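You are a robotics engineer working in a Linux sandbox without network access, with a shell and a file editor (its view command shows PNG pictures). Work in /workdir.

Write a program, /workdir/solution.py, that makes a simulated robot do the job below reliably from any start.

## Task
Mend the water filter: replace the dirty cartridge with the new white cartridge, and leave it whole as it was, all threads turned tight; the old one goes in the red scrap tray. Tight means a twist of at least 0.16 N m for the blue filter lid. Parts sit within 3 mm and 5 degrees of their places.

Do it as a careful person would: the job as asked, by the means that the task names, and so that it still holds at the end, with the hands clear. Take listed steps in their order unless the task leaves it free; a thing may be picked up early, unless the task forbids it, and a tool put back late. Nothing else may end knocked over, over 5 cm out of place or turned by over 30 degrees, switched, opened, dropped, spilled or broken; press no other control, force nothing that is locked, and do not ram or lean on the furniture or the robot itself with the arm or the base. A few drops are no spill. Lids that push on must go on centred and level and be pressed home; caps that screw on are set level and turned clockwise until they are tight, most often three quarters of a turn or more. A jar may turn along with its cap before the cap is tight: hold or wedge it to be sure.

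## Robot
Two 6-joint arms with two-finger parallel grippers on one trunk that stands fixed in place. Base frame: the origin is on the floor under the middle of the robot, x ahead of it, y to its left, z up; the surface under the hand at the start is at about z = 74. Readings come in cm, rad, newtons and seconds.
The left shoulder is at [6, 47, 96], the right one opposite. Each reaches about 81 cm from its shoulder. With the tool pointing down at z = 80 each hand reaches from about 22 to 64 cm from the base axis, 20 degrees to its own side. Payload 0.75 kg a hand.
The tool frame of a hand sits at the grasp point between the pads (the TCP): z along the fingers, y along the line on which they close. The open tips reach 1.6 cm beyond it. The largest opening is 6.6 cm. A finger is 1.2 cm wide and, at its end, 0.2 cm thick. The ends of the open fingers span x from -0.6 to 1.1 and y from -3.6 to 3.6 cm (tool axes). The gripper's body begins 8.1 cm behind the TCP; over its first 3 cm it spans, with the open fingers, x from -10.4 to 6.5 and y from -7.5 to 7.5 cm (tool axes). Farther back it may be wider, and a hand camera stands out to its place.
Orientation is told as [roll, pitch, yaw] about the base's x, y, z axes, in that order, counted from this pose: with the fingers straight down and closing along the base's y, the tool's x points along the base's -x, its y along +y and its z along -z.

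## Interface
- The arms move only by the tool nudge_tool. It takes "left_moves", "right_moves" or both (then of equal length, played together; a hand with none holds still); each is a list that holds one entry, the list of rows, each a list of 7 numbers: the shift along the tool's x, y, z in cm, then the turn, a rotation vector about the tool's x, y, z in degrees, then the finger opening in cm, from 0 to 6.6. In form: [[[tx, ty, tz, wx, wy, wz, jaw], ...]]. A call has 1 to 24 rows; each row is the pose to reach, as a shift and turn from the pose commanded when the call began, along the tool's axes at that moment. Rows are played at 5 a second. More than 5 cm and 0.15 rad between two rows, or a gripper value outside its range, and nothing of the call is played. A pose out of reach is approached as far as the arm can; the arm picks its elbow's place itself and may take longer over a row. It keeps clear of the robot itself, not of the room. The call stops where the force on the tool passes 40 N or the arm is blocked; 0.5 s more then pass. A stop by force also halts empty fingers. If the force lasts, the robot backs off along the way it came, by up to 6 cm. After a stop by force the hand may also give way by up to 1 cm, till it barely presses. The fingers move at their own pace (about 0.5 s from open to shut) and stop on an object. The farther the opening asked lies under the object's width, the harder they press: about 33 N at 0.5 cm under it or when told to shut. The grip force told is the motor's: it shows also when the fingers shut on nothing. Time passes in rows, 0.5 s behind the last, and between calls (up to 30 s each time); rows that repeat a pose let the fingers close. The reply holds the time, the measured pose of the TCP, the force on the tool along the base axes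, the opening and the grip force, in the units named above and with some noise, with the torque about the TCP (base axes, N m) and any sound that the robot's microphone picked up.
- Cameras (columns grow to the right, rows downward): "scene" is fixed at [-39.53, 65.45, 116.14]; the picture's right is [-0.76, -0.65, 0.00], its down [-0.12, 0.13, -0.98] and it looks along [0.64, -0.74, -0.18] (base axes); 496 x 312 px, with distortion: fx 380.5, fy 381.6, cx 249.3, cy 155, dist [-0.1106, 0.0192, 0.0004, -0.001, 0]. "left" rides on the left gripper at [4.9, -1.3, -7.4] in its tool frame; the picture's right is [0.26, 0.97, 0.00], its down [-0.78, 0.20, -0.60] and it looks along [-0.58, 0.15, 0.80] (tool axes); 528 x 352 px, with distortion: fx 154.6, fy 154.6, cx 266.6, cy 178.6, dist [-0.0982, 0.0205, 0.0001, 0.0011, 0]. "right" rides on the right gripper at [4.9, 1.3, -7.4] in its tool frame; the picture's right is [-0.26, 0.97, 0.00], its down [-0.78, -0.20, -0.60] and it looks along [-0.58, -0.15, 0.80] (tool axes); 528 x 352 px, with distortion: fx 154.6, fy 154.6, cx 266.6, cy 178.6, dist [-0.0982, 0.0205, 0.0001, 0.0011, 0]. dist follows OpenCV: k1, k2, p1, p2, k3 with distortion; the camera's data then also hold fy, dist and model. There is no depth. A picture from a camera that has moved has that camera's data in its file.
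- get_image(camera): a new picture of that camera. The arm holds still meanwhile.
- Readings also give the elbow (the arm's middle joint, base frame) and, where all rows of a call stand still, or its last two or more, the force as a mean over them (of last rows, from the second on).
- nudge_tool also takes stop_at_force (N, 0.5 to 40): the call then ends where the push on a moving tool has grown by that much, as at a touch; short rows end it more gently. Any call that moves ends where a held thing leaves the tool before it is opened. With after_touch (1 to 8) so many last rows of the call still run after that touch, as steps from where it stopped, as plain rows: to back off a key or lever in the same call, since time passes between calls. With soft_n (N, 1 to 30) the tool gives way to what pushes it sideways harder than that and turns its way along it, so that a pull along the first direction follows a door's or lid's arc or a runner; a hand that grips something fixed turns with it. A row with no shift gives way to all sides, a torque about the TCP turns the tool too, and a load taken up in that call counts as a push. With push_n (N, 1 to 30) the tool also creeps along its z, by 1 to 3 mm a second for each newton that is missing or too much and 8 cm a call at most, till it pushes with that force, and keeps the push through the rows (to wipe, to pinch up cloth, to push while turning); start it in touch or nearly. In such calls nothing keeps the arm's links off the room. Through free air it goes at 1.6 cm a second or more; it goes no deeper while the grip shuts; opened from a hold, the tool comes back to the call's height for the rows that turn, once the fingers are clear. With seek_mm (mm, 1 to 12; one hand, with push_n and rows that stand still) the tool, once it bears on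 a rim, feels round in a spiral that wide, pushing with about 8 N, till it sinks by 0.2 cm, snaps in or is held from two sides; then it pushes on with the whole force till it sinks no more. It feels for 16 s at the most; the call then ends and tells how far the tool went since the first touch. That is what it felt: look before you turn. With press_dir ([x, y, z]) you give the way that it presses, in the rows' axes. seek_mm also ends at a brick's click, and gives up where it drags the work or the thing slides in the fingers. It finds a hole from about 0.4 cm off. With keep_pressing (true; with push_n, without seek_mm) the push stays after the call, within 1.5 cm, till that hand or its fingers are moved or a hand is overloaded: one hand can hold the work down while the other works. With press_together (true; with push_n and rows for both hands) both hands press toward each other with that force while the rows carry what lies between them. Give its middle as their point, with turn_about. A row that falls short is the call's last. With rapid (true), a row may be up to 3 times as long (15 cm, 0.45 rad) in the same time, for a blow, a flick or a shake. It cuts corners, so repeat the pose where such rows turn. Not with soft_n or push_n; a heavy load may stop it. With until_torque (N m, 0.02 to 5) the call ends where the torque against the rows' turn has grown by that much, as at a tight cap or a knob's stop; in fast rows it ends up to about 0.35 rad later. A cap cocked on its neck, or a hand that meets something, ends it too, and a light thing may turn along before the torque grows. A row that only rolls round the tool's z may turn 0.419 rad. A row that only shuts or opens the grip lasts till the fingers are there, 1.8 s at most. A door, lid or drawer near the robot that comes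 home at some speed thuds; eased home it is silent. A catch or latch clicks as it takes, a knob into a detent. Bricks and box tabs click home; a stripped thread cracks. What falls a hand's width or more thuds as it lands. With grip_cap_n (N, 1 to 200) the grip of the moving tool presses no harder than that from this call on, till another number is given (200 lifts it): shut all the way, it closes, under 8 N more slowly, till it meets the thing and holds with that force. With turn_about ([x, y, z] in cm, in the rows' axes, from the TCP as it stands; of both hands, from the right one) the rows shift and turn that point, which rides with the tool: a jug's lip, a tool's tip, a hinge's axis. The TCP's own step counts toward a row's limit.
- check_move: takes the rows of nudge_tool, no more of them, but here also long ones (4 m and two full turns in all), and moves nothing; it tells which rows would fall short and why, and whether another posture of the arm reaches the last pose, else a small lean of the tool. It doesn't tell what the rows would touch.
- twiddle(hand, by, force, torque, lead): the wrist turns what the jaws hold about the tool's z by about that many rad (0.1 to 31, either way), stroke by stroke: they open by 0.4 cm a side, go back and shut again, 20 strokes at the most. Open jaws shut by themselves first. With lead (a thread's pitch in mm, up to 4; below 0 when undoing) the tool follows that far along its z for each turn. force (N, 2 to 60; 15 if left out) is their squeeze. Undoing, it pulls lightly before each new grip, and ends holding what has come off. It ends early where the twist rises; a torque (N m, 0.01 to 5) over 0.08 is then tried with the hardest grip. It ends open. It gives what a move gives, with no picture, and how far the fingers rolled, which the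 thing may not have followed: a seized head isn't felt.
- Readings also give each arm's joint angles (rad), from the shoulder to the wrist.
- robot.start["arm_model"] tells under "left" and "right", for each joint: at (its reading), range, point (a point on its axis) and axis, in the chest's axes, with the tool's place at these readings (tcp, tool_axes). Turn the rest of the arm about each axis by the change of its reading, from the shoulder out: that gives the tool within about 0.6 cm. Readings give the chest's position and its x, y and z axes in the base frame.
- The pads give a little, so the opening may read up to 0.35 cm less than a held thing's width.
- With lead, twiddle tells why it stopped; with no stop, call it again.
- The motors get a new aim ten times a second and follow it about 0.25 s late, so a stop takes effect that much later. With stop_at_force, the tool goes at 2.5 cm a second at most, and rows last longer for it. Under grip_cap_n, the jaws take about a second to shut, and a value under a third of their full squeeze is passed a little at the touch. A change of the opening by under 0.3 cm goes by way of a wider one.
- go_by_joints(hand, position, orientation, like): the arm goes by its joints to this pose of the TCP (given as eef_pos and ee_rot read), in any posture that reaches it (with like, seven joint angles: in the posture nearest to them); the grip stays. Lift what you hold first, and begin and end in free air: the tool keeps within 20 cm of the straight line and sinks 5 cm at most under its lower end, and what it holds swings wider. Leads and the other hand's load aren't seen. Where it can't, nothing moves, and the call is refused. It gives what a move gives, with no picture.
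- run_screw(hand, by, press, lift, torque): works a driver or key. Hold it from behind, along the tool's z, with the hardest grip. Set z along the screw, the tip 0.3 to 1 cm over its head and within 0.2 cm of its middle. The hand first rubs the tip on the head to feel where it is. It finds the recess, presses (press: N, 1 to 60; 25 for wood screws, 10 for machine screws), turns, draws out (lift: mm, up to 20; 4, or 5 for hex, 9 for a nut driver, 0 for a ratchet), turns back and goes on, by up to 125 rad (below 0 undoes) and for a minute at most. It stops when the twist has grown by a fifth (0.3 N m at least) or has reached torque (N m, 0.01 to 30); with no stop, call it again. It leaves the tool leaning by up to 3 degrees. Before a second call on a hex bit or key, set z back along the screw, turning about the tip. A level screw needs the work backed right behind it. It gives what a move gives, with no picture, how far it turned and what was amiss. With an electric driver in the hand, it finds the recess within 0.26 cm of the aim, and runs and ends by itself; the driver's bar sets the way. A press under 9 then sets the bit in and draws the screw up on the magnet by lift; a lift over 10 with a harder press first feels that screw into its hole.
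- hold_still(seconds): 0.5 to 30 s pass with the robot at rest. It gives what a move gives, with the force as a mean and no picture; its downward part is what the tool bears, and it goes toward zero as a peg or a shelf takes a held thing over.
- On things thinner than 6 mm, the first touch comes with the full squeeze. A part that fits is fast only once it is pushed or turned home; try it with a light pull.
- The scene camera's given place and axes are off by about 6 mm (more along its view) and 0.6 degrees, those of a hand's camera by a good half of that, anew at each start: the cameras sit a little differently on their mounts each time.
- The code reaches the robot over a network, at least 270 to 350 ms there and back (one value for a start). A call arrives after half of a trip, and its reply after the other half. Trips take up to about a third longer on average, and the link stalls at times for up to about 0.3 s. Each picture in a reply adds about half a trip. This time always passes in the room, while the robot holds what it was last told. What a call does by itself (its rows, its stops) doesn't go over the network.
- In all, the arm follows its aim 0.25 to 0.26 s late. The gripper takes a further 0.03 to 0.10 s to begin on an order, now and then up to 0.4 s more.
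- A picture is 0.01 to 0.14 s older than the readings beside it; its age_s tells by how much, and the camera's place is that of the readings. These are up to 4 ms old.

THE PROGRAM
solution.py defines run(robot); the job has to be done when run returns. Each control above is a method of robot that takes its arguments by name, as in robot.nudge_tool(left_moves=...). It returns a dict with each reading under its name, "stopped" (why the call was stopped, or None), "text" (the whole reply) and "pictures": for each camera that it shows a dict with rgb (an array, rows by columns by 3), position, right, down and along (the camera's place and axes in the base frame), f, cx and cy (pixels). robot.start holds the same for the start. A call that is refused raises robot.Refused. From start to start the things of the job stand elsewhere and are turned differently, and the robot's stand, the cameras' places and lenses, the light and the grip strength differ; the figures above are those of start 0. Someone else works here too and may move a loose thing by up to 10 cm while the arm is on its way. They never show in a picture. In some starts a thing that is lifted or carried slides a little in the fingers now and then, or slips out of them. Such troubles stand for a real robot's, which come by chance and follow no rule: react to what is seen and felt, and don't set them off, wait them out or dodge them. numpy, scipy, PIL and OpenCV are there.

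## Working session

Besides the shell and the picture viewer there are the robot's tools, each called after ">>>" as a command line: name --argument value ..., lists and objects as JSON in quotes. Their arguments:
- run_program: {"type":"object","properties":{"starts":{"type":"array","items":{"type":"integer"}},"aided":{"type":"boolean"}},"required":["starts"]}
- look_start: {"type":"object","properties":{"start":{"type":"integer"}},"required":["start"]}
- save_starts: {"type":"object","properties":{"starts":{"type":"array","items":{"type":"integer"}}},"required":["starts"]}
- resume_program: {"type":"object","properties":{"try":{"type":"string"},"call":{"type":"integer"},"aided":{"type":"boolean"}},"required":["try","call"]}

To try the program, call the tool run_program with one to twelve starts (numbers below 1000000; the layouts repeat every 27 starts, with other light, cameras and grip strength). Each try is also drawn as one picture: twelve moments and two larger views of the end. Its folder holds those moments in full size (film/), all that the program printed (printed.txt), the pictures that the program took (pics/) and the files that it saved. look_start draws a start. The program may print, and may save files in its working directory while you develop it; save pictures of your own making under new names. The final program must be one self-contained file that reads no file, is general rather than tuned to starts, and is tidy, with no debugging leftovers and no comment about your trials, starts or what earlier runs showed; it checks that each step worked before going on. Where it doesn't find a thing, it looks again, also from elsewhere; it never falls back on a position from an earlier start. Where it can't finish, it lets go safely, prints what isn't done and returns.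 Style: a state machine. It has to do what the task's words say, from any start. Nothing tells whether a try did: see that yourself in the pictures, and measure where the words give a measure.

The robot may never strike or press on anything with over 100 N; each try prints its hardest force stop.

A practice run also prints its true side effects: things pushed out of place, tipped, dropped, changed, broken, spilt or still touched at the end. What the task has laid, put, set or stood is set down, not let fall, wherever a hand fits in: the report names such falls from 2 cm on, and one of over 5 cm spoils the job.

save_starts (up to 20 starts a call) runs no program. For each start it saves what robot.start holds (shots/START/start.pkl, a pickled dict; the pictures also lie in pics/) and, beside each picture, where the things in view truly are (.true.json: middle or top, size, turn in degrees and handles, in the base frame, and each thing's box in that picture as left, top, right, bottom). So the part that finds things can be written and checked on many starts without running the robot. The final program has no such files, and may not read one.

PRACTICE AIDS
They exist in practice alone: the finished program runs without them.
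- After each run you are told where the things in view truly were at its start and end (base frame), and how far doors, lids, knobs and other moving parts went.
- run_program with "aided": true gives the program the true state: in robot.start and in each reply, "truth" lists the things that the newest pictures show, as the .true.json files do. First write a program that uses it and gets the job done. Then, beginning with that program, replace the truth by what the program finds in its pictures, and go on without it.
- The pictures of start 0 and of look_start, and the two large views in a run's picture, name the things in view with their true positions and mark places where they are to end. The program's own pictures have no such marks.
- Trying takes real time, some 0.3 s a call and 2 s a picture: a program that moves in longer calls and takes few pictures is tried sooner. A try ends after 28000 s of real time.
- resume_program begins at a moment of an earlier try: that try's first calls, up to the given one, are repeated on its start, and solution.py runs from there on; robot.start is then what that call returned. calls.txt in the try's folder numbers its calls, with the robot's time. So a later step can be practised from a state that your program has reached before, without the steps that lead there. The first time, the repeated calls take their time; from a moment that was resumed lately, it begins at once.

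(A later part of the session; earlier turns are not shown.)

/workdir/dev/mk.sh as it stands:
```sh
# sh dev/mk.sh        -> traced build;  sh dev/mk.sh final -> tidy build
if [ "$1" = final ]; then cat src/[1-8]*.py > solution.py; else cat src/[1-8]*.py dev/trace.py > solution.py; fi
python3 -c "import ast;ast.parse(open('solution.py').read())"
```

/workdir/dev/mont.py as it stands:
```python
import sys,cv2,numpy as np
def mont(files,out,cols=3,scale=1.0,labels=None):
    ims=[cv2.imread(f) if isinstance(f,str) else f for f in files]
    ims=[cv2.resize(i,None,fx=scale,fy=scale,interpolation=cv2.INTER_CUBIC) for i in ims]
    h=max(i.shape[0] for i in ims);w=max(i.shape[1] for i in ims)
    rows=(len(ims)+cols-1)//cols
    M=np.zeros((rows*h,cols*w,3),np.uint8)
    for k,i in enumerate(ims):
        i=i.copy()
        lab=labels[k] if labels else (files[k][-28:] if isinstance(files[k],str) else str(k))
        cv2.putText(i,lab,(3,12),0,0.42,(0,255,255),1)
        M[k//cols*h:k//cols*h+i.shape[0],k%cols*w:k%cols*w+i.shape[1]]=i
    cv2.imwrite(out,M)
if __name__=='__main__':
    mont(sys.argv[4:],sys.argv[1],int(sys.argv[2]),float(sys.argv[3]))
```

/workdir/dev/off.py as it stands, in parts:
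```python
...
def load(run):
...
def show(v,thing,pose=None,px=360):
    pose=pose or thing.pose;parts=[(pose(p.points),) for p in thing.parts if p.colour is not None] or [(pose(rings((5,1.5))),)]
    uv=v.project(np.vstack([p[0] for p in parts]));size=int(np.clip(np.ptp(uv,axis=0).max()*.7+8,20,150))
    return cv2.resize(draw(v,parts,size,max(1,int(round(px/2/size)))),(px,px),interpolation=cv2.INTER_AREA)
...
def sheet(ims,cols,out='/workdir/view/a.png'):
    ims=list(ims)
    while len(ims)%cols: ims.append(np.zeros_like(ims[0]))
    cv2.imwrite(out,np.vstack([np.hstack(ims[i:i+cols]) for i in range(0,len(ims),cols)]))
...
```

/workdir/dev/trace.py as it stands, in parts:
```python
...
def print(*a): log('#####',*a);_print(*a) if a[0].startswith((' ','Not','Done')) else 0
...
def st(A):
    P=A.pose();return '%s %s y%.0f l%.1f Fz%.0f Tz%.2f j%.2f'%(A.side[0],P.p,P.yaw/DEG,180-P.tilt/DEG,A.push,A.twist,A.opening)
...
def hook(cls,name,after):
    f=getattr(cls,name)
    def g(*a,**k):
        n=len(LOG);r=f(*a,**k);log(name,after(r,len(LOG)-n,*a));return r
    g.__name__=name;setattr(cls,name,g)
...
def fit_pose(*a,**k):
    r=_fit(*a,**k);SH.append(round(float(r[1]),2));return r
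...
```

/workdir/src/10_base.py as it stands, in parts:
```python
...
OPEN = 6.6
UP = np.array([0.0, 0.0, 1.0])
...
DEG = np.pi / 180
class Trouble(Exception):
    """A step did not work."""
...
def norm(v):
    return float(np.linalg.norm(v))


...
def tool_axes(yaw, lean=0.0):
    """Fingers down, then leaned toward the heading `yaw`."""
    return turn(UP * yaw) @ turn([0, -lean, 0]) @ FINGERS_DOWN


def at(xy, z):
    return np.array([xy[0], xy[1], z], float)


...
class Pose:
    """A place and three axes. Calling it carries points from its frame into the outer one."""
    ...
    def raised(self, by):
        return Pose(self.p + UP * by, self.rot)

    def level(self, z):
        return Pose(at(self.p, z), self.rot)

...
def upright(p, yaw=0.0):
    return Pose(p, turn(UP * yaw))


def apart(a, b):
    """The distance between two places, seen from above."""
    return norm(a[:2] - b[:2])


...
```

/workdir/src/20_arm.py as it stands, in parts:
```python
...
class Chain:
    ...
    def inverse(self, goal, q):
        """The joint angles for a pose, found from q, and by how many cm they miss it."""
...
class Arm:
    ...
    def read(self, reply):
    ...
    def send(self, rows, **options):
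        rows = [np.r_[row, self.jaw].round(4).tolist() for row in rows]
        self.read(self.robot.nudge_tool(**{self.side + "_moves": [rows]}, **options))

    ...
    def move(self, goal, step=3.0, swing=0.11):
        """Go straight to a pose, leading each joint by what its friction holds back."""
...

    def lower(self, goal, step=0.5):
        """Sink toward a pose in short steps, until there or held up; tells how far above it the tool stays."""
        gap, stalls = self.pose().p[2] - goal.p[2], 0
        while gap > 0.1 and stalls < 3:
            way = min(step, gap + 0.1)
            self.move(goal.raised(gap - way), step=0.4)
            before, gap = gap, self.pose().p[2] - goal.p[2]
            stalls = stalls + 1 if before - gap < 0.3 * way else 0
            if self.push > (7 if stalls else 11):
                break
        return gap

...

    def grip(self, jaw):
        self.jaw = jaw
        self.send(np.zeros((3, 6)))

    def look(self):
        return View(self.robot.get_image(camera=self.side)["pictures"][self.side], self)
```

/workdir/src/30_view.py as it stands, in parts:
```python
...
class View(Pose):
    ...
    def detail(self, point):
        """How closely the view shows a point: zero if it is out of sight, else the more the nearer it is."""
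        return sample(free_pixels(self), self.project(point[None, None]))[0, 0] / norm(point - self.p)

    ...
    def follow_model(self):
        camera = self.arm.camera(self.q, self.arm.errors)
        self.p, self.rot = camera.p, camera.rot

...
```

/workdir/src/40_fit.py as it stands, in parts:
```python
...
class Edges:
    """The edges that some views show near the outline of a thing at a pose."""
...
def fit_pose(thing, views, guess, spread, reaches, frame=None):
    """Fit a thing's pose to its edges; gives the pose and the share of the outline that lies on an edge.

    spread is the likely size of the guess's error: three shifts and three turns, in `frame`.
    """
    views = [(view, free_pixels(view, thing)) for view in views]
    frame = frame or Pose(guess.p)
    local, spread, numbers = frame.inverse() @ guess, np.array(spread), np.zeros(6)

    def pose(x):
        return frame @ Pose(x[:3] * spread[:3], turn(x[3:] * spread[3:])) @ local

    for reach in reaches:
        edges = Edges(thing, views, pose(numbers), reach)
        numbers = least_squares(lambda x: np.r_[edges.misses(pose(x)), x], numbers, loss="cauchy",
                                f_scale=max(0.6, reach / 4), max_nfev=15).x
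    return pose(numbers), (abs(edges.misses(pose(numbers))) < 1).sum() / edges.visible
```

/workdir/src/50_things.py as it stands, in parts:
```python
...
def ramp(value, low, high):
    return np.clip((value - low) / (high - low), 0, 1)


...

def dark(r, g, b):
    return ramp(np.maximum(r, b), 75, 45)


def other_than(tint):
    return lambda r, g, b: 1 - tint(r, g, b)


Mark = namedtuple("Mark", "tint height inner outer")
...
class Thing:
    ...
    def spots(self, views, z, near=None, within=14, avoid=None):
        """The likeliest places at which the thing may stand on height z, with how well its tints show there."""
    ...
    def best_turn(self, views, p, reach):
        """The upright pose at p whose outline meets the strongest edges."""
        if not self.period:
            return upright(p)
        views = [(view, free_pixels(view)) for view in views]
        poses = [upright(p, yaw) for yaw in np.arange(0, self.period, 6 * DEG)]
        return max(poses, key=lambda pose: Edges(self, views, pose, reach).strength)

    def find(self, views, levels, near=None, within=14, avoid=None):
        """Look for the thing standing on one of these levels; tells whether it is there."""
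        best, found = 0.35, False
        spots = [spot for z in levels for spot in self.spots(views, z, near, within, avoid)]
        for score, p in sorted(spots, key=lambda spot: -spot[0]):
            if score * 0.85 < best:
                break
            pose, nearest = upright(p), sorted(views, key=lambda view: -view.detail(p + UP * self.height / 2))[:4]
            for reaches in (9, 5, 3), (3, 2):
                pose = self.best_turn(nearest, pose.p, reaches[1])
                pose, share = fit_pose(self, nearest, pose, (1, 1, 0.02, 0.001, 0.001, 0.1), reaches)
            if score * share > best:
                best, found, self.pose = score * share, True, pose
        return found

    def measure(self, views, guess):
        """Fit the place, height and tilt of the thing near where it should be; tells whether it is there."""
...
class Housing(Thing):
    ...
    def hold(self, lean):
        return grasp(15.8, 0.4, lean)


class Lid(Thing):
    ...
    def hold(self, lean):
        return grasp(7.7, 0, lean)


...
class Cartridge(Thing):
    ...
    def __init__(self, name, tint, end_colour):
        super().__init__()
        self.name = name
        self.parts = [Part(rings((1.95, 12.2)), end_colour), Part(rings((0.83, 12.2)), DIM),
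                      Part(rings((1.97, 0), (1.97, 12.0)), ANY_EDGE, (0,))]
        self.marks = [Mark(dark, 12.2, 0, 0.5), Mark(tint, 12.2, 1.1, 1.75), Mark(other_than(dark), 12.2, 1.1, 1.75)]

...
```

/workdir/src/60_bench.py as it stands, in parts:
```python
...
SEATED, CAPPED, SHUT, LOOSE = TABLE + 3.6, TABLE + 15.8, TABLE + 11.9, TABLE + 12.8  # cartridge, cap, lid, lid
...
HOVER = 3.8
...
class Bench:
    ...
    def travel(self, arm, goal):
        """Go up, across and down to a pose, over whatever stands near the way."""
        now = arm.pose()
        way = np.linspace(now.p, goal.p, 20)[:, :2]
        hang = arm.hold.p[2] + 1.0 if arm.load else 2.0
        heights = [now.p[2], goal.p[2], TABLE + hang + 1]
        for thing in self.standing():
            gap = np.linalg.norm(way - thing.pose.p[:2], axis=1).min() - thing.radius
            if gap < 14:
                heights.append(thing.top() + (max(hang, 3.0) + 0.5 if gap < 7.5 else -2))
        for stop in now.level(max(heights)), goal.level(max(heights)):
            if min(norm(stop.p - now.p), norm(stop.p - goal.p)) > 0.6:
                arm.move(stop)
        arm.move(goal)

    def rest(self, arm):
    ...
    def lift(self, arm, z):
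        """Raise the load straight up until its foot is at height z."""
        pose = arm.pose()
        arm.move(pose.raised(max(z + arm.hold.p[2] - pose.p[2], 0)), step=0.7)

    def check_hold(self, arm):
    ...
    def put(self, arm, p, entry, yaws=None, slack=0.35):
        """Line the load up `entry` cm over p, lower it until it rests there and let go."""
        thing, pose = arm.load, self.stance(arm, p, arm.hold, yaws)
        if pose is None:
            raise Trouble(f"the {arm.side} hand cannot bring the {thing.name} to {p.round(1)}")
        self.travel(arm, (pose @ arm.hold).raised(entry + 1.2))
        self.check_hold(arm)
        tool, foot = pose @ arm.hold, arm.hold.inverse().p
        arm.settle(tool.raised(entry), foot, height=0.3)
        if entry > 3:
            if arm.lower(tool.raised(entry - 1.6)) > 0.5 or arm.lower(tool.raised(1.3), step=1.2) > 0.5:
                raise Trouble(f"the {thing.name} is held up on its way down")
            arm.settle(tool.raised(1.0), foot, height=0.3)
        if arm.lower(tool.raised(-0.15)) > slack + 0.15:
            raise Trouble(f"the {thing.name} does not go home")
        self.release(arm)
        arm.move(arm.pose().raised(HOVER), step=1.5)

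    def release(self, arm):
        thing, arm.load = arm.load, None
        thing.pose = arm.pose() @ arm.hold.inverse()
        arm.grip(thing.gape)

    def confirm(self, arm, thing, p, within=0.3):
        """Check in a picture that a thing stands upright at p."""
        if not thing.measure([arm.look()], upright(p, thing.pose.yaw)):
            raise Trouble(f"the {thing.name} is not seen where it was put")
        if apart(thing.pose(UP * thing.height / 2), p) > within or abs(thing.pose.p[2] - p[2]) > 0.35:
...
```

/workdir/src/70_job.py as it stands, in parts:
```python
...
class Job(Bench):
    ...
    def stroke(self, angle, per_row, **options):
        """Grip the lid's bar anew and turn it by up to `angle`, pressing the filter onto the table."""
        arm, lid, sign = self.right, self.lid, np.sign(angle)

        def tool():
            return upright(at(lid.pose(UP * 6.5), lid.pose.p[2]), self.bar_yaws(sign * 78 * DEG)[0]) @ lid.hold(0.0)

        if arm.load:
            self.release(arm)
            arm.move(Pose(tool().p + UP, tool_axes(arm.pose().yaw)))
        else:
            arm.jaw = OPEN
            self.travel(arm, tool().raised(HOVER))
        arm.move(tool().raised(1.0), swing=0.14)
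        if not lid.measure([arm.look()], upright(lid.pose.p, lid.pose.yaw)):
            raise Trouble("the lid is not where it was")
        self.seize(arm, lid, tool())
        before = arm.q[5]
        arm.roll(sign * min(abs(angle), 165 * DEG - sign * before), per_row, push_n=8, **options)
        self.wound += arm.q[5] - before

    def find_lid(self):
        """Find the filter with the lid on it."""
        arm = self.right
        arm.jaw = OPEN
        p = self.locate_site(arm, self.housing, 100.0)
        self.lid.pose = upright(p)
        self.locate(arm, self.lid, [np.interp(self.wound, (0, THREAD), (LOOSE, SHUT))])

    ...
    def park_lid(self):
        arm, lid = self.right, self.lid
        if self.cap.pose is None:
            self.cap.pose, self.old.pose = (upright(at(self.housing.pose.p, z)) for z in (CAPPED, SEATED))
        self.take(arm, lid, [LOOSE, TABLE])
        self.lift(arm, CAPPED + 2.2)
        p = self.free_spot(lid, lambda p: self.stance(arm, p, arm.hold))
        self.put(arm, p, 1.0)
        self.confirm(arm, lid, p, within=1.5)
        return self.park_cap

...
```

View /workdir/view/a.png

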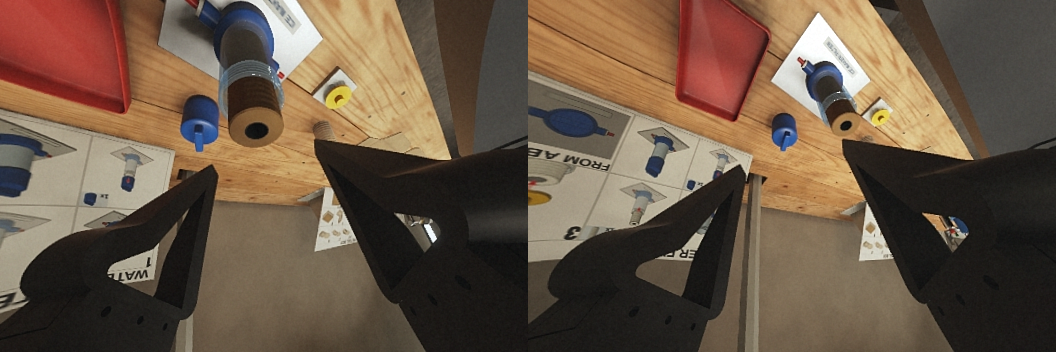

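```bash
cd /workdir && cat > /tmp/a.py <<'EOF'
exec(open('/workdir/dev/off.py').read())
L,J,V=load('013_start3')
t=J.old;P=upright([32.03,-19.3,77.6]);v=V[128];ims=[show(v,t,P,300)]
for R in (9,5,3),(5,3,2),(3,2):
    Q,s=fit_pose(t,[v],P,(1,1,.02,.001,.001,.1),R);print(Q.p,Q.tilt/DEG,s);ims.append(show(v,t,Q,300))
sheet(ims,4)
EOF
python3 /tmp/a.py
```

```text
[ 32.03 -19.3   77.59] 0.29938062924768566 0.8269230769230769
[ 32.03 -19.3   77.59] 0.29715923916894776 0.8317307692307693
[ 32.03 -19.3   77.59] 0.2956602124056605 0.8317307692307693
```

View /workdir/view/a.png

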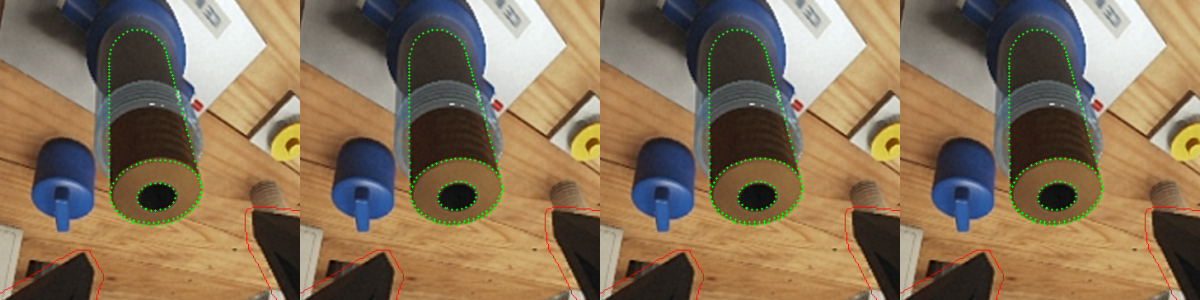

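```bash
cd /workdir && sed -n 36,44p runs/013_start3/dev.txt | cut -c1-150; grep -n "find housing" runs/013_start3/dev.txt | cut -c1-100; cat > /tmp/a.py <<'EOF'
exec(open('/workdir/dev/off.py').read())
L,J,V=load('013_start3')
t=J.old;v=V[128];rng=np.random.default_rng(0)
for k in range(8):
    P=upright(np.array([32.03,-19.3,77.6])+at(rng.uniform(-.25,.25,2),0))
    print(P.p,[(Q.p,round(s,2)) for R in ((9,5,3,3,2),(5,3,2)) for Q,s in [fit_pose(t,[v],P,(1,1,.02,.001,.001,.1),R)]], t.spots([v],77.6,P.p)[0])
EOF
python3 /tmp/a.py
```

```text
[107] seize n4 r [ 31.91 -19.49  91.96] y47 l6.8 Fz1 Tz-0.02 j1.24 hold [-0.24 -0.02  2.14] cen[31.7, -19.4, 90.1] y-98.0 t1
[113] find cap holder [30.48 -2.94 73.99] y-0 t0.0 | err [0.48 0.06 0.04] y-90.0 t0 [0.99]
[116] check_hold centring cap [30.73 -2.82 79.46] y41 t1.7 | err [0.42 0.07 0.06] y-100.0 t1 hold [-0.22 -0.05  2.13] l6.0 [1.05]
[122] lower n4 gap 0.14 r [30.45 -2.92 78.42] y41 l6.3 Fz10 Tz-0.07 j1.21 cen[30.1, -2.8, 76.6] y-100.0 t0
[125] measure centring cap [30.57 -2.81 76.28] y41 t0.9 | err [ 0.47  0.09 -0.02] y-96.0 t0 [0.92]
[125] ##### scrap_old
[128] find old cartridge NOT FOUND [0.25, 0.3, 0.08]
[131] find old cartridge [ 32.03 -19.3   77.59] y-1 t0.3 | err [ 0.4  -0.   -0.01] y-97.0 t0 [0.84]
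[134] seize n2 r [ 31.82 -19.51  89.22] y47 l27.7 Fz7 Tz-0.01 j3.78 hold [-0.27  0.02 11.68] old[31.6, -19.3, 83.7] y-97.0 t0
2:[29] find housing [ 31.62 -19.49  73.81] y81 t0.0 | err [ 0.31 -0.09 -0.19] y-99.0 t0 [0.95]
9:[34] find housing [ 31.8  -19.31  73.84] y80 t0.0 | err [ 0.5   0.09 -0.16] y-99.0 t0 [0.98]
53:[168] find housing [ 32.18 -19.26  73.85] y83 t0.0 | err [ 0.48  0.14 -0.15] y-97.0 t0 [0.98]
63:[209] find housing [ 32.16 -19.34  73.84] y83 t0.0 | err [ 0.46  0.06 -0.16] y-97.0 t0 [1.0]
73:[246] find housing [ 32.16 -19.32  73.99] y83 t0.0 | err [ 0.46  0.08 -0.01] y-97.0 t0 [0.98]
[ 32.1  -19.42  77.6 ] [(array([ 32.03, -19.3 ,  77.59]), np.float64(0.84)), (array([ 32.03, -19.3 ,  77.59]), np.float64(0.84))] (np.float64(0.9523809523809524), array([ 32.1 , -19.42,  77.6 ]))
[ 31.8  -19.54  77.6 ] [(array([ 31.68, -20.01,  77.8 ]), np.float64(0.63)), (array([ 32.03, -19.3 ,  77.59]), np.float64(0.83))] (np.float64(0.9523809523809523), array([ 31.8 , -19.21,  77.6 ]))
[ 32.19 -19.09  77.6 ] [(array([ 32.03, -19.3 ,  77.59]), np.float64(0.84)), (array([ 32.03, -19.3 ,  77.59]), np.float64(0.83))] (np.float64(0.9522729537583385), array([ 32.19, -19.43,  77.6 ]))
[ 32.08 -19.19  77.6 ] [(array([ 32.03, -19.3 ,  77.59]), np.float64(0.83)), (array([ 32.03, -19.3 ,  77.59]), np.float64(0.83))] (np.float64(0.9523809523809522), array([ 31.75, -19.19,  77.6 ]))
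[ 32.05 -19.08  77.6 ] [(array([ 32.03, -19.3 ,  77.59]), np.float64(0.83)), (array([ 32.03, -19.3 ,  77.59]), np.float64(0.84))] (np.float64(0.9523809523809523), array([ 32.05, -19.42,  77.6 ]))
[ 32.19 -19.55  77.6 ] [(array([ 31.75, -20.06,  77.83]), np.float64(0.65)), (array([ 32.03, -19.3 ,  77.59]), np.float64(0.84))] (np.float64(0.9523809523809524), array([ 31.85, -19.22,  77.6 ]))
[ 32.21 -19.53  77.6 ] [(array([ 31.81, -20.06,  77.8 ]), np.float64(0.66)), (array([ 32.03, -19.3 ,  77.59]), np.float64(0.84))] (np.float64(0.9523809523809522), array([ 32.21, -19.2 ,  77.6 ]))
[ 32.14 -19.46  77.6 ] [(array([ 31.68, -20.02,  77.81]), np.float64(0.65)), (array([ 32.03, -19.3 ,  77.59]), np.float64(0.84))] (np.float64(0.9523809523809524), array([ 32.14, -19.46,  77.6 ]))
```

```bash
cd /workdir && cat > dev/ed.py <<'EOF'
def ed(f,a,b):
    p='/workdir/'+('' if '/' in f else 'src/')+f;s=open(p).read();assert s.count(a)==1,(f,s.count(a),a);open(p,'w').write(s.replace(a,b))
def between(f,a,z,b):
    p='/workdir/'+('' if '/' in f else 'src/')+f;s=open(p).read();assert s.count(a)==1,(f,s.count(a),a);i=s.index(a);j=s.index(z,i+1) if z else len(s);open(p,'w').write(s[:i]+b+s[j:])
EOF
cat > /tmp/e.py <<'EOF'
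exec(open('/workdir/dev/ed.py').read())
between('40_fit.py','    for reach in reaches:','    return pose(numbers), (abs','''    def misfit(x, edges, scale):
        misses = edges.misses(pose(x))
        return np.r_[np.sign(misses) * scale * np.sqrt(np.log1p((misses / scale) ** 2)), x]

    for reach in reaches:
        edges = Edges(thing, views, pose(numbers), reach)
        numbers = least_squares(misfit, numbers, args=(edges, max(0.6, reach / 4)), max_nfev=15).x
''')
ed('50_things.py','''def dark(r, g, b):
    return ramp(np.maximum(r, b), 75, 45)
''','''def hole(r, g, b):
    return ramp(r / cv2.morphologyEx(r, cv2.MORPH_CLOSE, np.ones((31, 31))), 0.65, 0.45)
''')
ed('50_things.py','Mark(dark, 12.2, 0, 0.5), Mark(tint, 12.2, 1.1, 1.75), Mark(other_than(dark), 12.2','Mark(hole, 12.2, 0, 0.7), Mark(tint, 12.2, 1.1, 1.75), Mark(other_than(hole), 12.2')
between('50_things.py','            if score * 0.85 < best:','        return found','''            nearest = sorted(views, key=lambda view: -view.detail(p + UP * self.height / 2))[:4]
            for first in (5, 4, 3), (9, 5, 3):
                if score * 0.75 < best:
                    break
                pose = upright(p)
                for reaches in first, (3, 2):
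                    pose = self.best_turn(nearest, pose.p, reaches[1])
                    pose, share = fit_pose(self, nearest, pose, (1, 1, 1e-3, 1e-4, 1e-4, 0.1), reaches)
                if score * share > best:
                    best, found, self.pose = score * share, True, pose
''')
ed('20_arm.py','''    def lower(self, goal''','''    def rise(self, z, step=1.0):
        """Go straight up to height z."""
        goal = self.pose().level(z)
        for _ in range(3):
            if self.pose().p[2] < z - 0.5:
                self.move(goal, step)

    def lower(self, goal''')
ed('20_arm.py','''    def grip(self, jaw):''','''    def ease(self, by):
        """Stop bearing down, so that the hand stays put when it lets go."""
        self.send([np.r_[by * UP @ self.pose().rot, 0, 0, 0]])
        self.lag = np.zeros(6)

    def grip(self, jaw):''')
ed('60_bench.py','hang = arm.hold.p[2] + 1.0 if arm.load else 2.0','hang = arm.hold.p[2] + 2.0 if arm.load else 3.5')
ed('60_bench.py','TABLE + hang + 1]','TABLE + hang]')
ed('60_bench.py','(max(hang, 3.0) + 0.5 if gap','(hang + 0.5 if gap')
ed('60_bench.py','''        for stop in now.level(max(heights)), goal.level(max(heights)):
            if min(norm(stop.p - now.p), norm(stop.p - goal.p)) > 0.6:
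                arm.move(stop)
        arm.move(goal)
''','''        if apart(now.p, goal.p) > 0.6:
            arm.rise(max(heights), step=3.0)
            if max(heights) > goal.p[2] + 0.6:
                arm.move(goal.level(max(heights)))
        arm.move(goal)
''')
ed('60_bench.py','''        pose = arm.pose()
        arm.move(pose.raised(max(z + arm.hold.p[2] - pose.p[2], 0)), step=0.7)
''','''        arm.rise(z + arm.hold.p[2], step=0.7)
''')
ed('60_bench.py','''        self.release(arm)
        arm.move(arm.pose().raised(HOVER), step=1.5)

    def release(self, arm):
        thing, arm.load = arm.load, None
        thing.pose = arm.pose() @ arm.hold.inverse()
        arm.grip(thing.gape)
''','''        self.release(arm)

    def release(self, arm, ease=0.4, rise=HOVER):
        """Let go of a load that rests on something, and rise."""
        thing, arm.load = arm.load, None
        thing.pose = arm.pose() @ arm.hold.inverse()
        z = arm.pose().p[2] + rise
        arm.ease(ease)
        arm.grip(min(thing.width + 1.6, OPEN))
        arm.jaw = thing.gape
        arm.rise(z)
''')
ed('70_job.py','''            self.release(arm)
            arm.move(Pose(tool().p + UP, tool_axes(arm.pose().yaw)))
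''','''            self.release(arm, ease=1.0, rise=2.2)
''')
ed('70_job.py','''        arm.move(tool().raised(1.0), swing=0.14)
        if not lid.measure([arm.look()], upright(lid.pose.p, lid.pose.yaw)):
            raise Trouble("the lid is not where it was")
''','''        arm.move(tool().raised(2.2), swing=0.14)
        if not lid.measure([arm.look()], upright(lid.pose.p, lid.pose.yaw)):
            self.find_lid()
            raise Trouble("the lid was not where the hand expected it")
''')
ed('70_job.py','self.lift(arm, CAPPED + 2.2)','self.lift(arm, CAPPED + 4.0)')
ed('70_job.py','''        self.release(arm)
        arm.move(arm.pose().raised(2.0))
''','''        self.release(arm, ease=1.0, rise=2.2)
''')
ed('dev/trace.py',"JOB=[];","hook(Bench,'release',lambda r,n,b,A,*a:'n%d '%n+st(A))\nJOB=[];")
EOF
python3 /tmp/e.py && sh dev/mk.sh && cat > /tmp/a.py <<'EOF'
exec(open('/workdir/dev/off.py').read())
L,J,V=load('013_start3')
t=J.old;v=V[128];rng=np.random.default_rng(0)
for k in range(4):
    P=upright(np.array([32.03,-19.3,77.6])+at(rng.uniform(-.25,.25,2),0));t0=time.time()
    print(t.find([v],[77.6],P.p),t.pose.p,time.time()-t0,[round(s[0],2) for s in t.spots([v],77.6,P.p)])
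L,J,V=load('013_start14')
vs=[V[i] for i in V if not isinstance(i,str) and i<=29]
for v in vs:v.follow_model()
print(J.new.spots(vs,74.))
for t in J.housing,J.new,J.holder,J.tray:
    t0=time.time();print(t.find(vs,[74.],avoid=J.housing if t is not J.housing else None),t.pose.p,t.pose.yaw/DEG,time.time()-t0)
EOF
python3 /tmp/a.py
```

```text
True [ 31.97 -19.31  77.6 ] 0.12160301208496094 [np.float64(0.94), np.float64(0.73), np.float64(0.72), np.float64(0.66)]
True [ 31.98 -19.31  77.6 ] 0.11748337745666504 [np.float64(0.95), np.float64(0.73), np.float64(0.72), np.float64(0.68)]
True [ 31.97 -19.31  77.6 ] 0.1150212287902832 [np.float64(0.93), np.float64(0.73), np.float64(0.72), np.float64(0.67)]
True [ 31.97 -19.31  77.6 ] 0.10892915725708008 [np.float64(0.95), np.float64(0.73), np.float64(0.73), np.float64(0.67)]
[(np.float64(0.8828938698059052), array([57.,  9., 74.])), (np.float64(0.7825230316686221), array([ 72.33, -30.33,  74.  ])), (np.float64(0.674429457438621), array([ 70.  , -37.67,  74.  ])), (np.float64(0.6635102131783678), array([ 59.33, -37.33,  74.  ]))]
True [ 52.57 -12.82  74.  ] 59.51061060248711 1.0319693088531494
True [56.86  8.98 74.  ] 1.942051297511707 0.5915451049804688
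True [39.76  2.37 74.  ] 0.9935713755093253 0.3800084590911865
True [ 48.87 -31.43  74.  ] 90.35993030626582 0.5095710754394531
```

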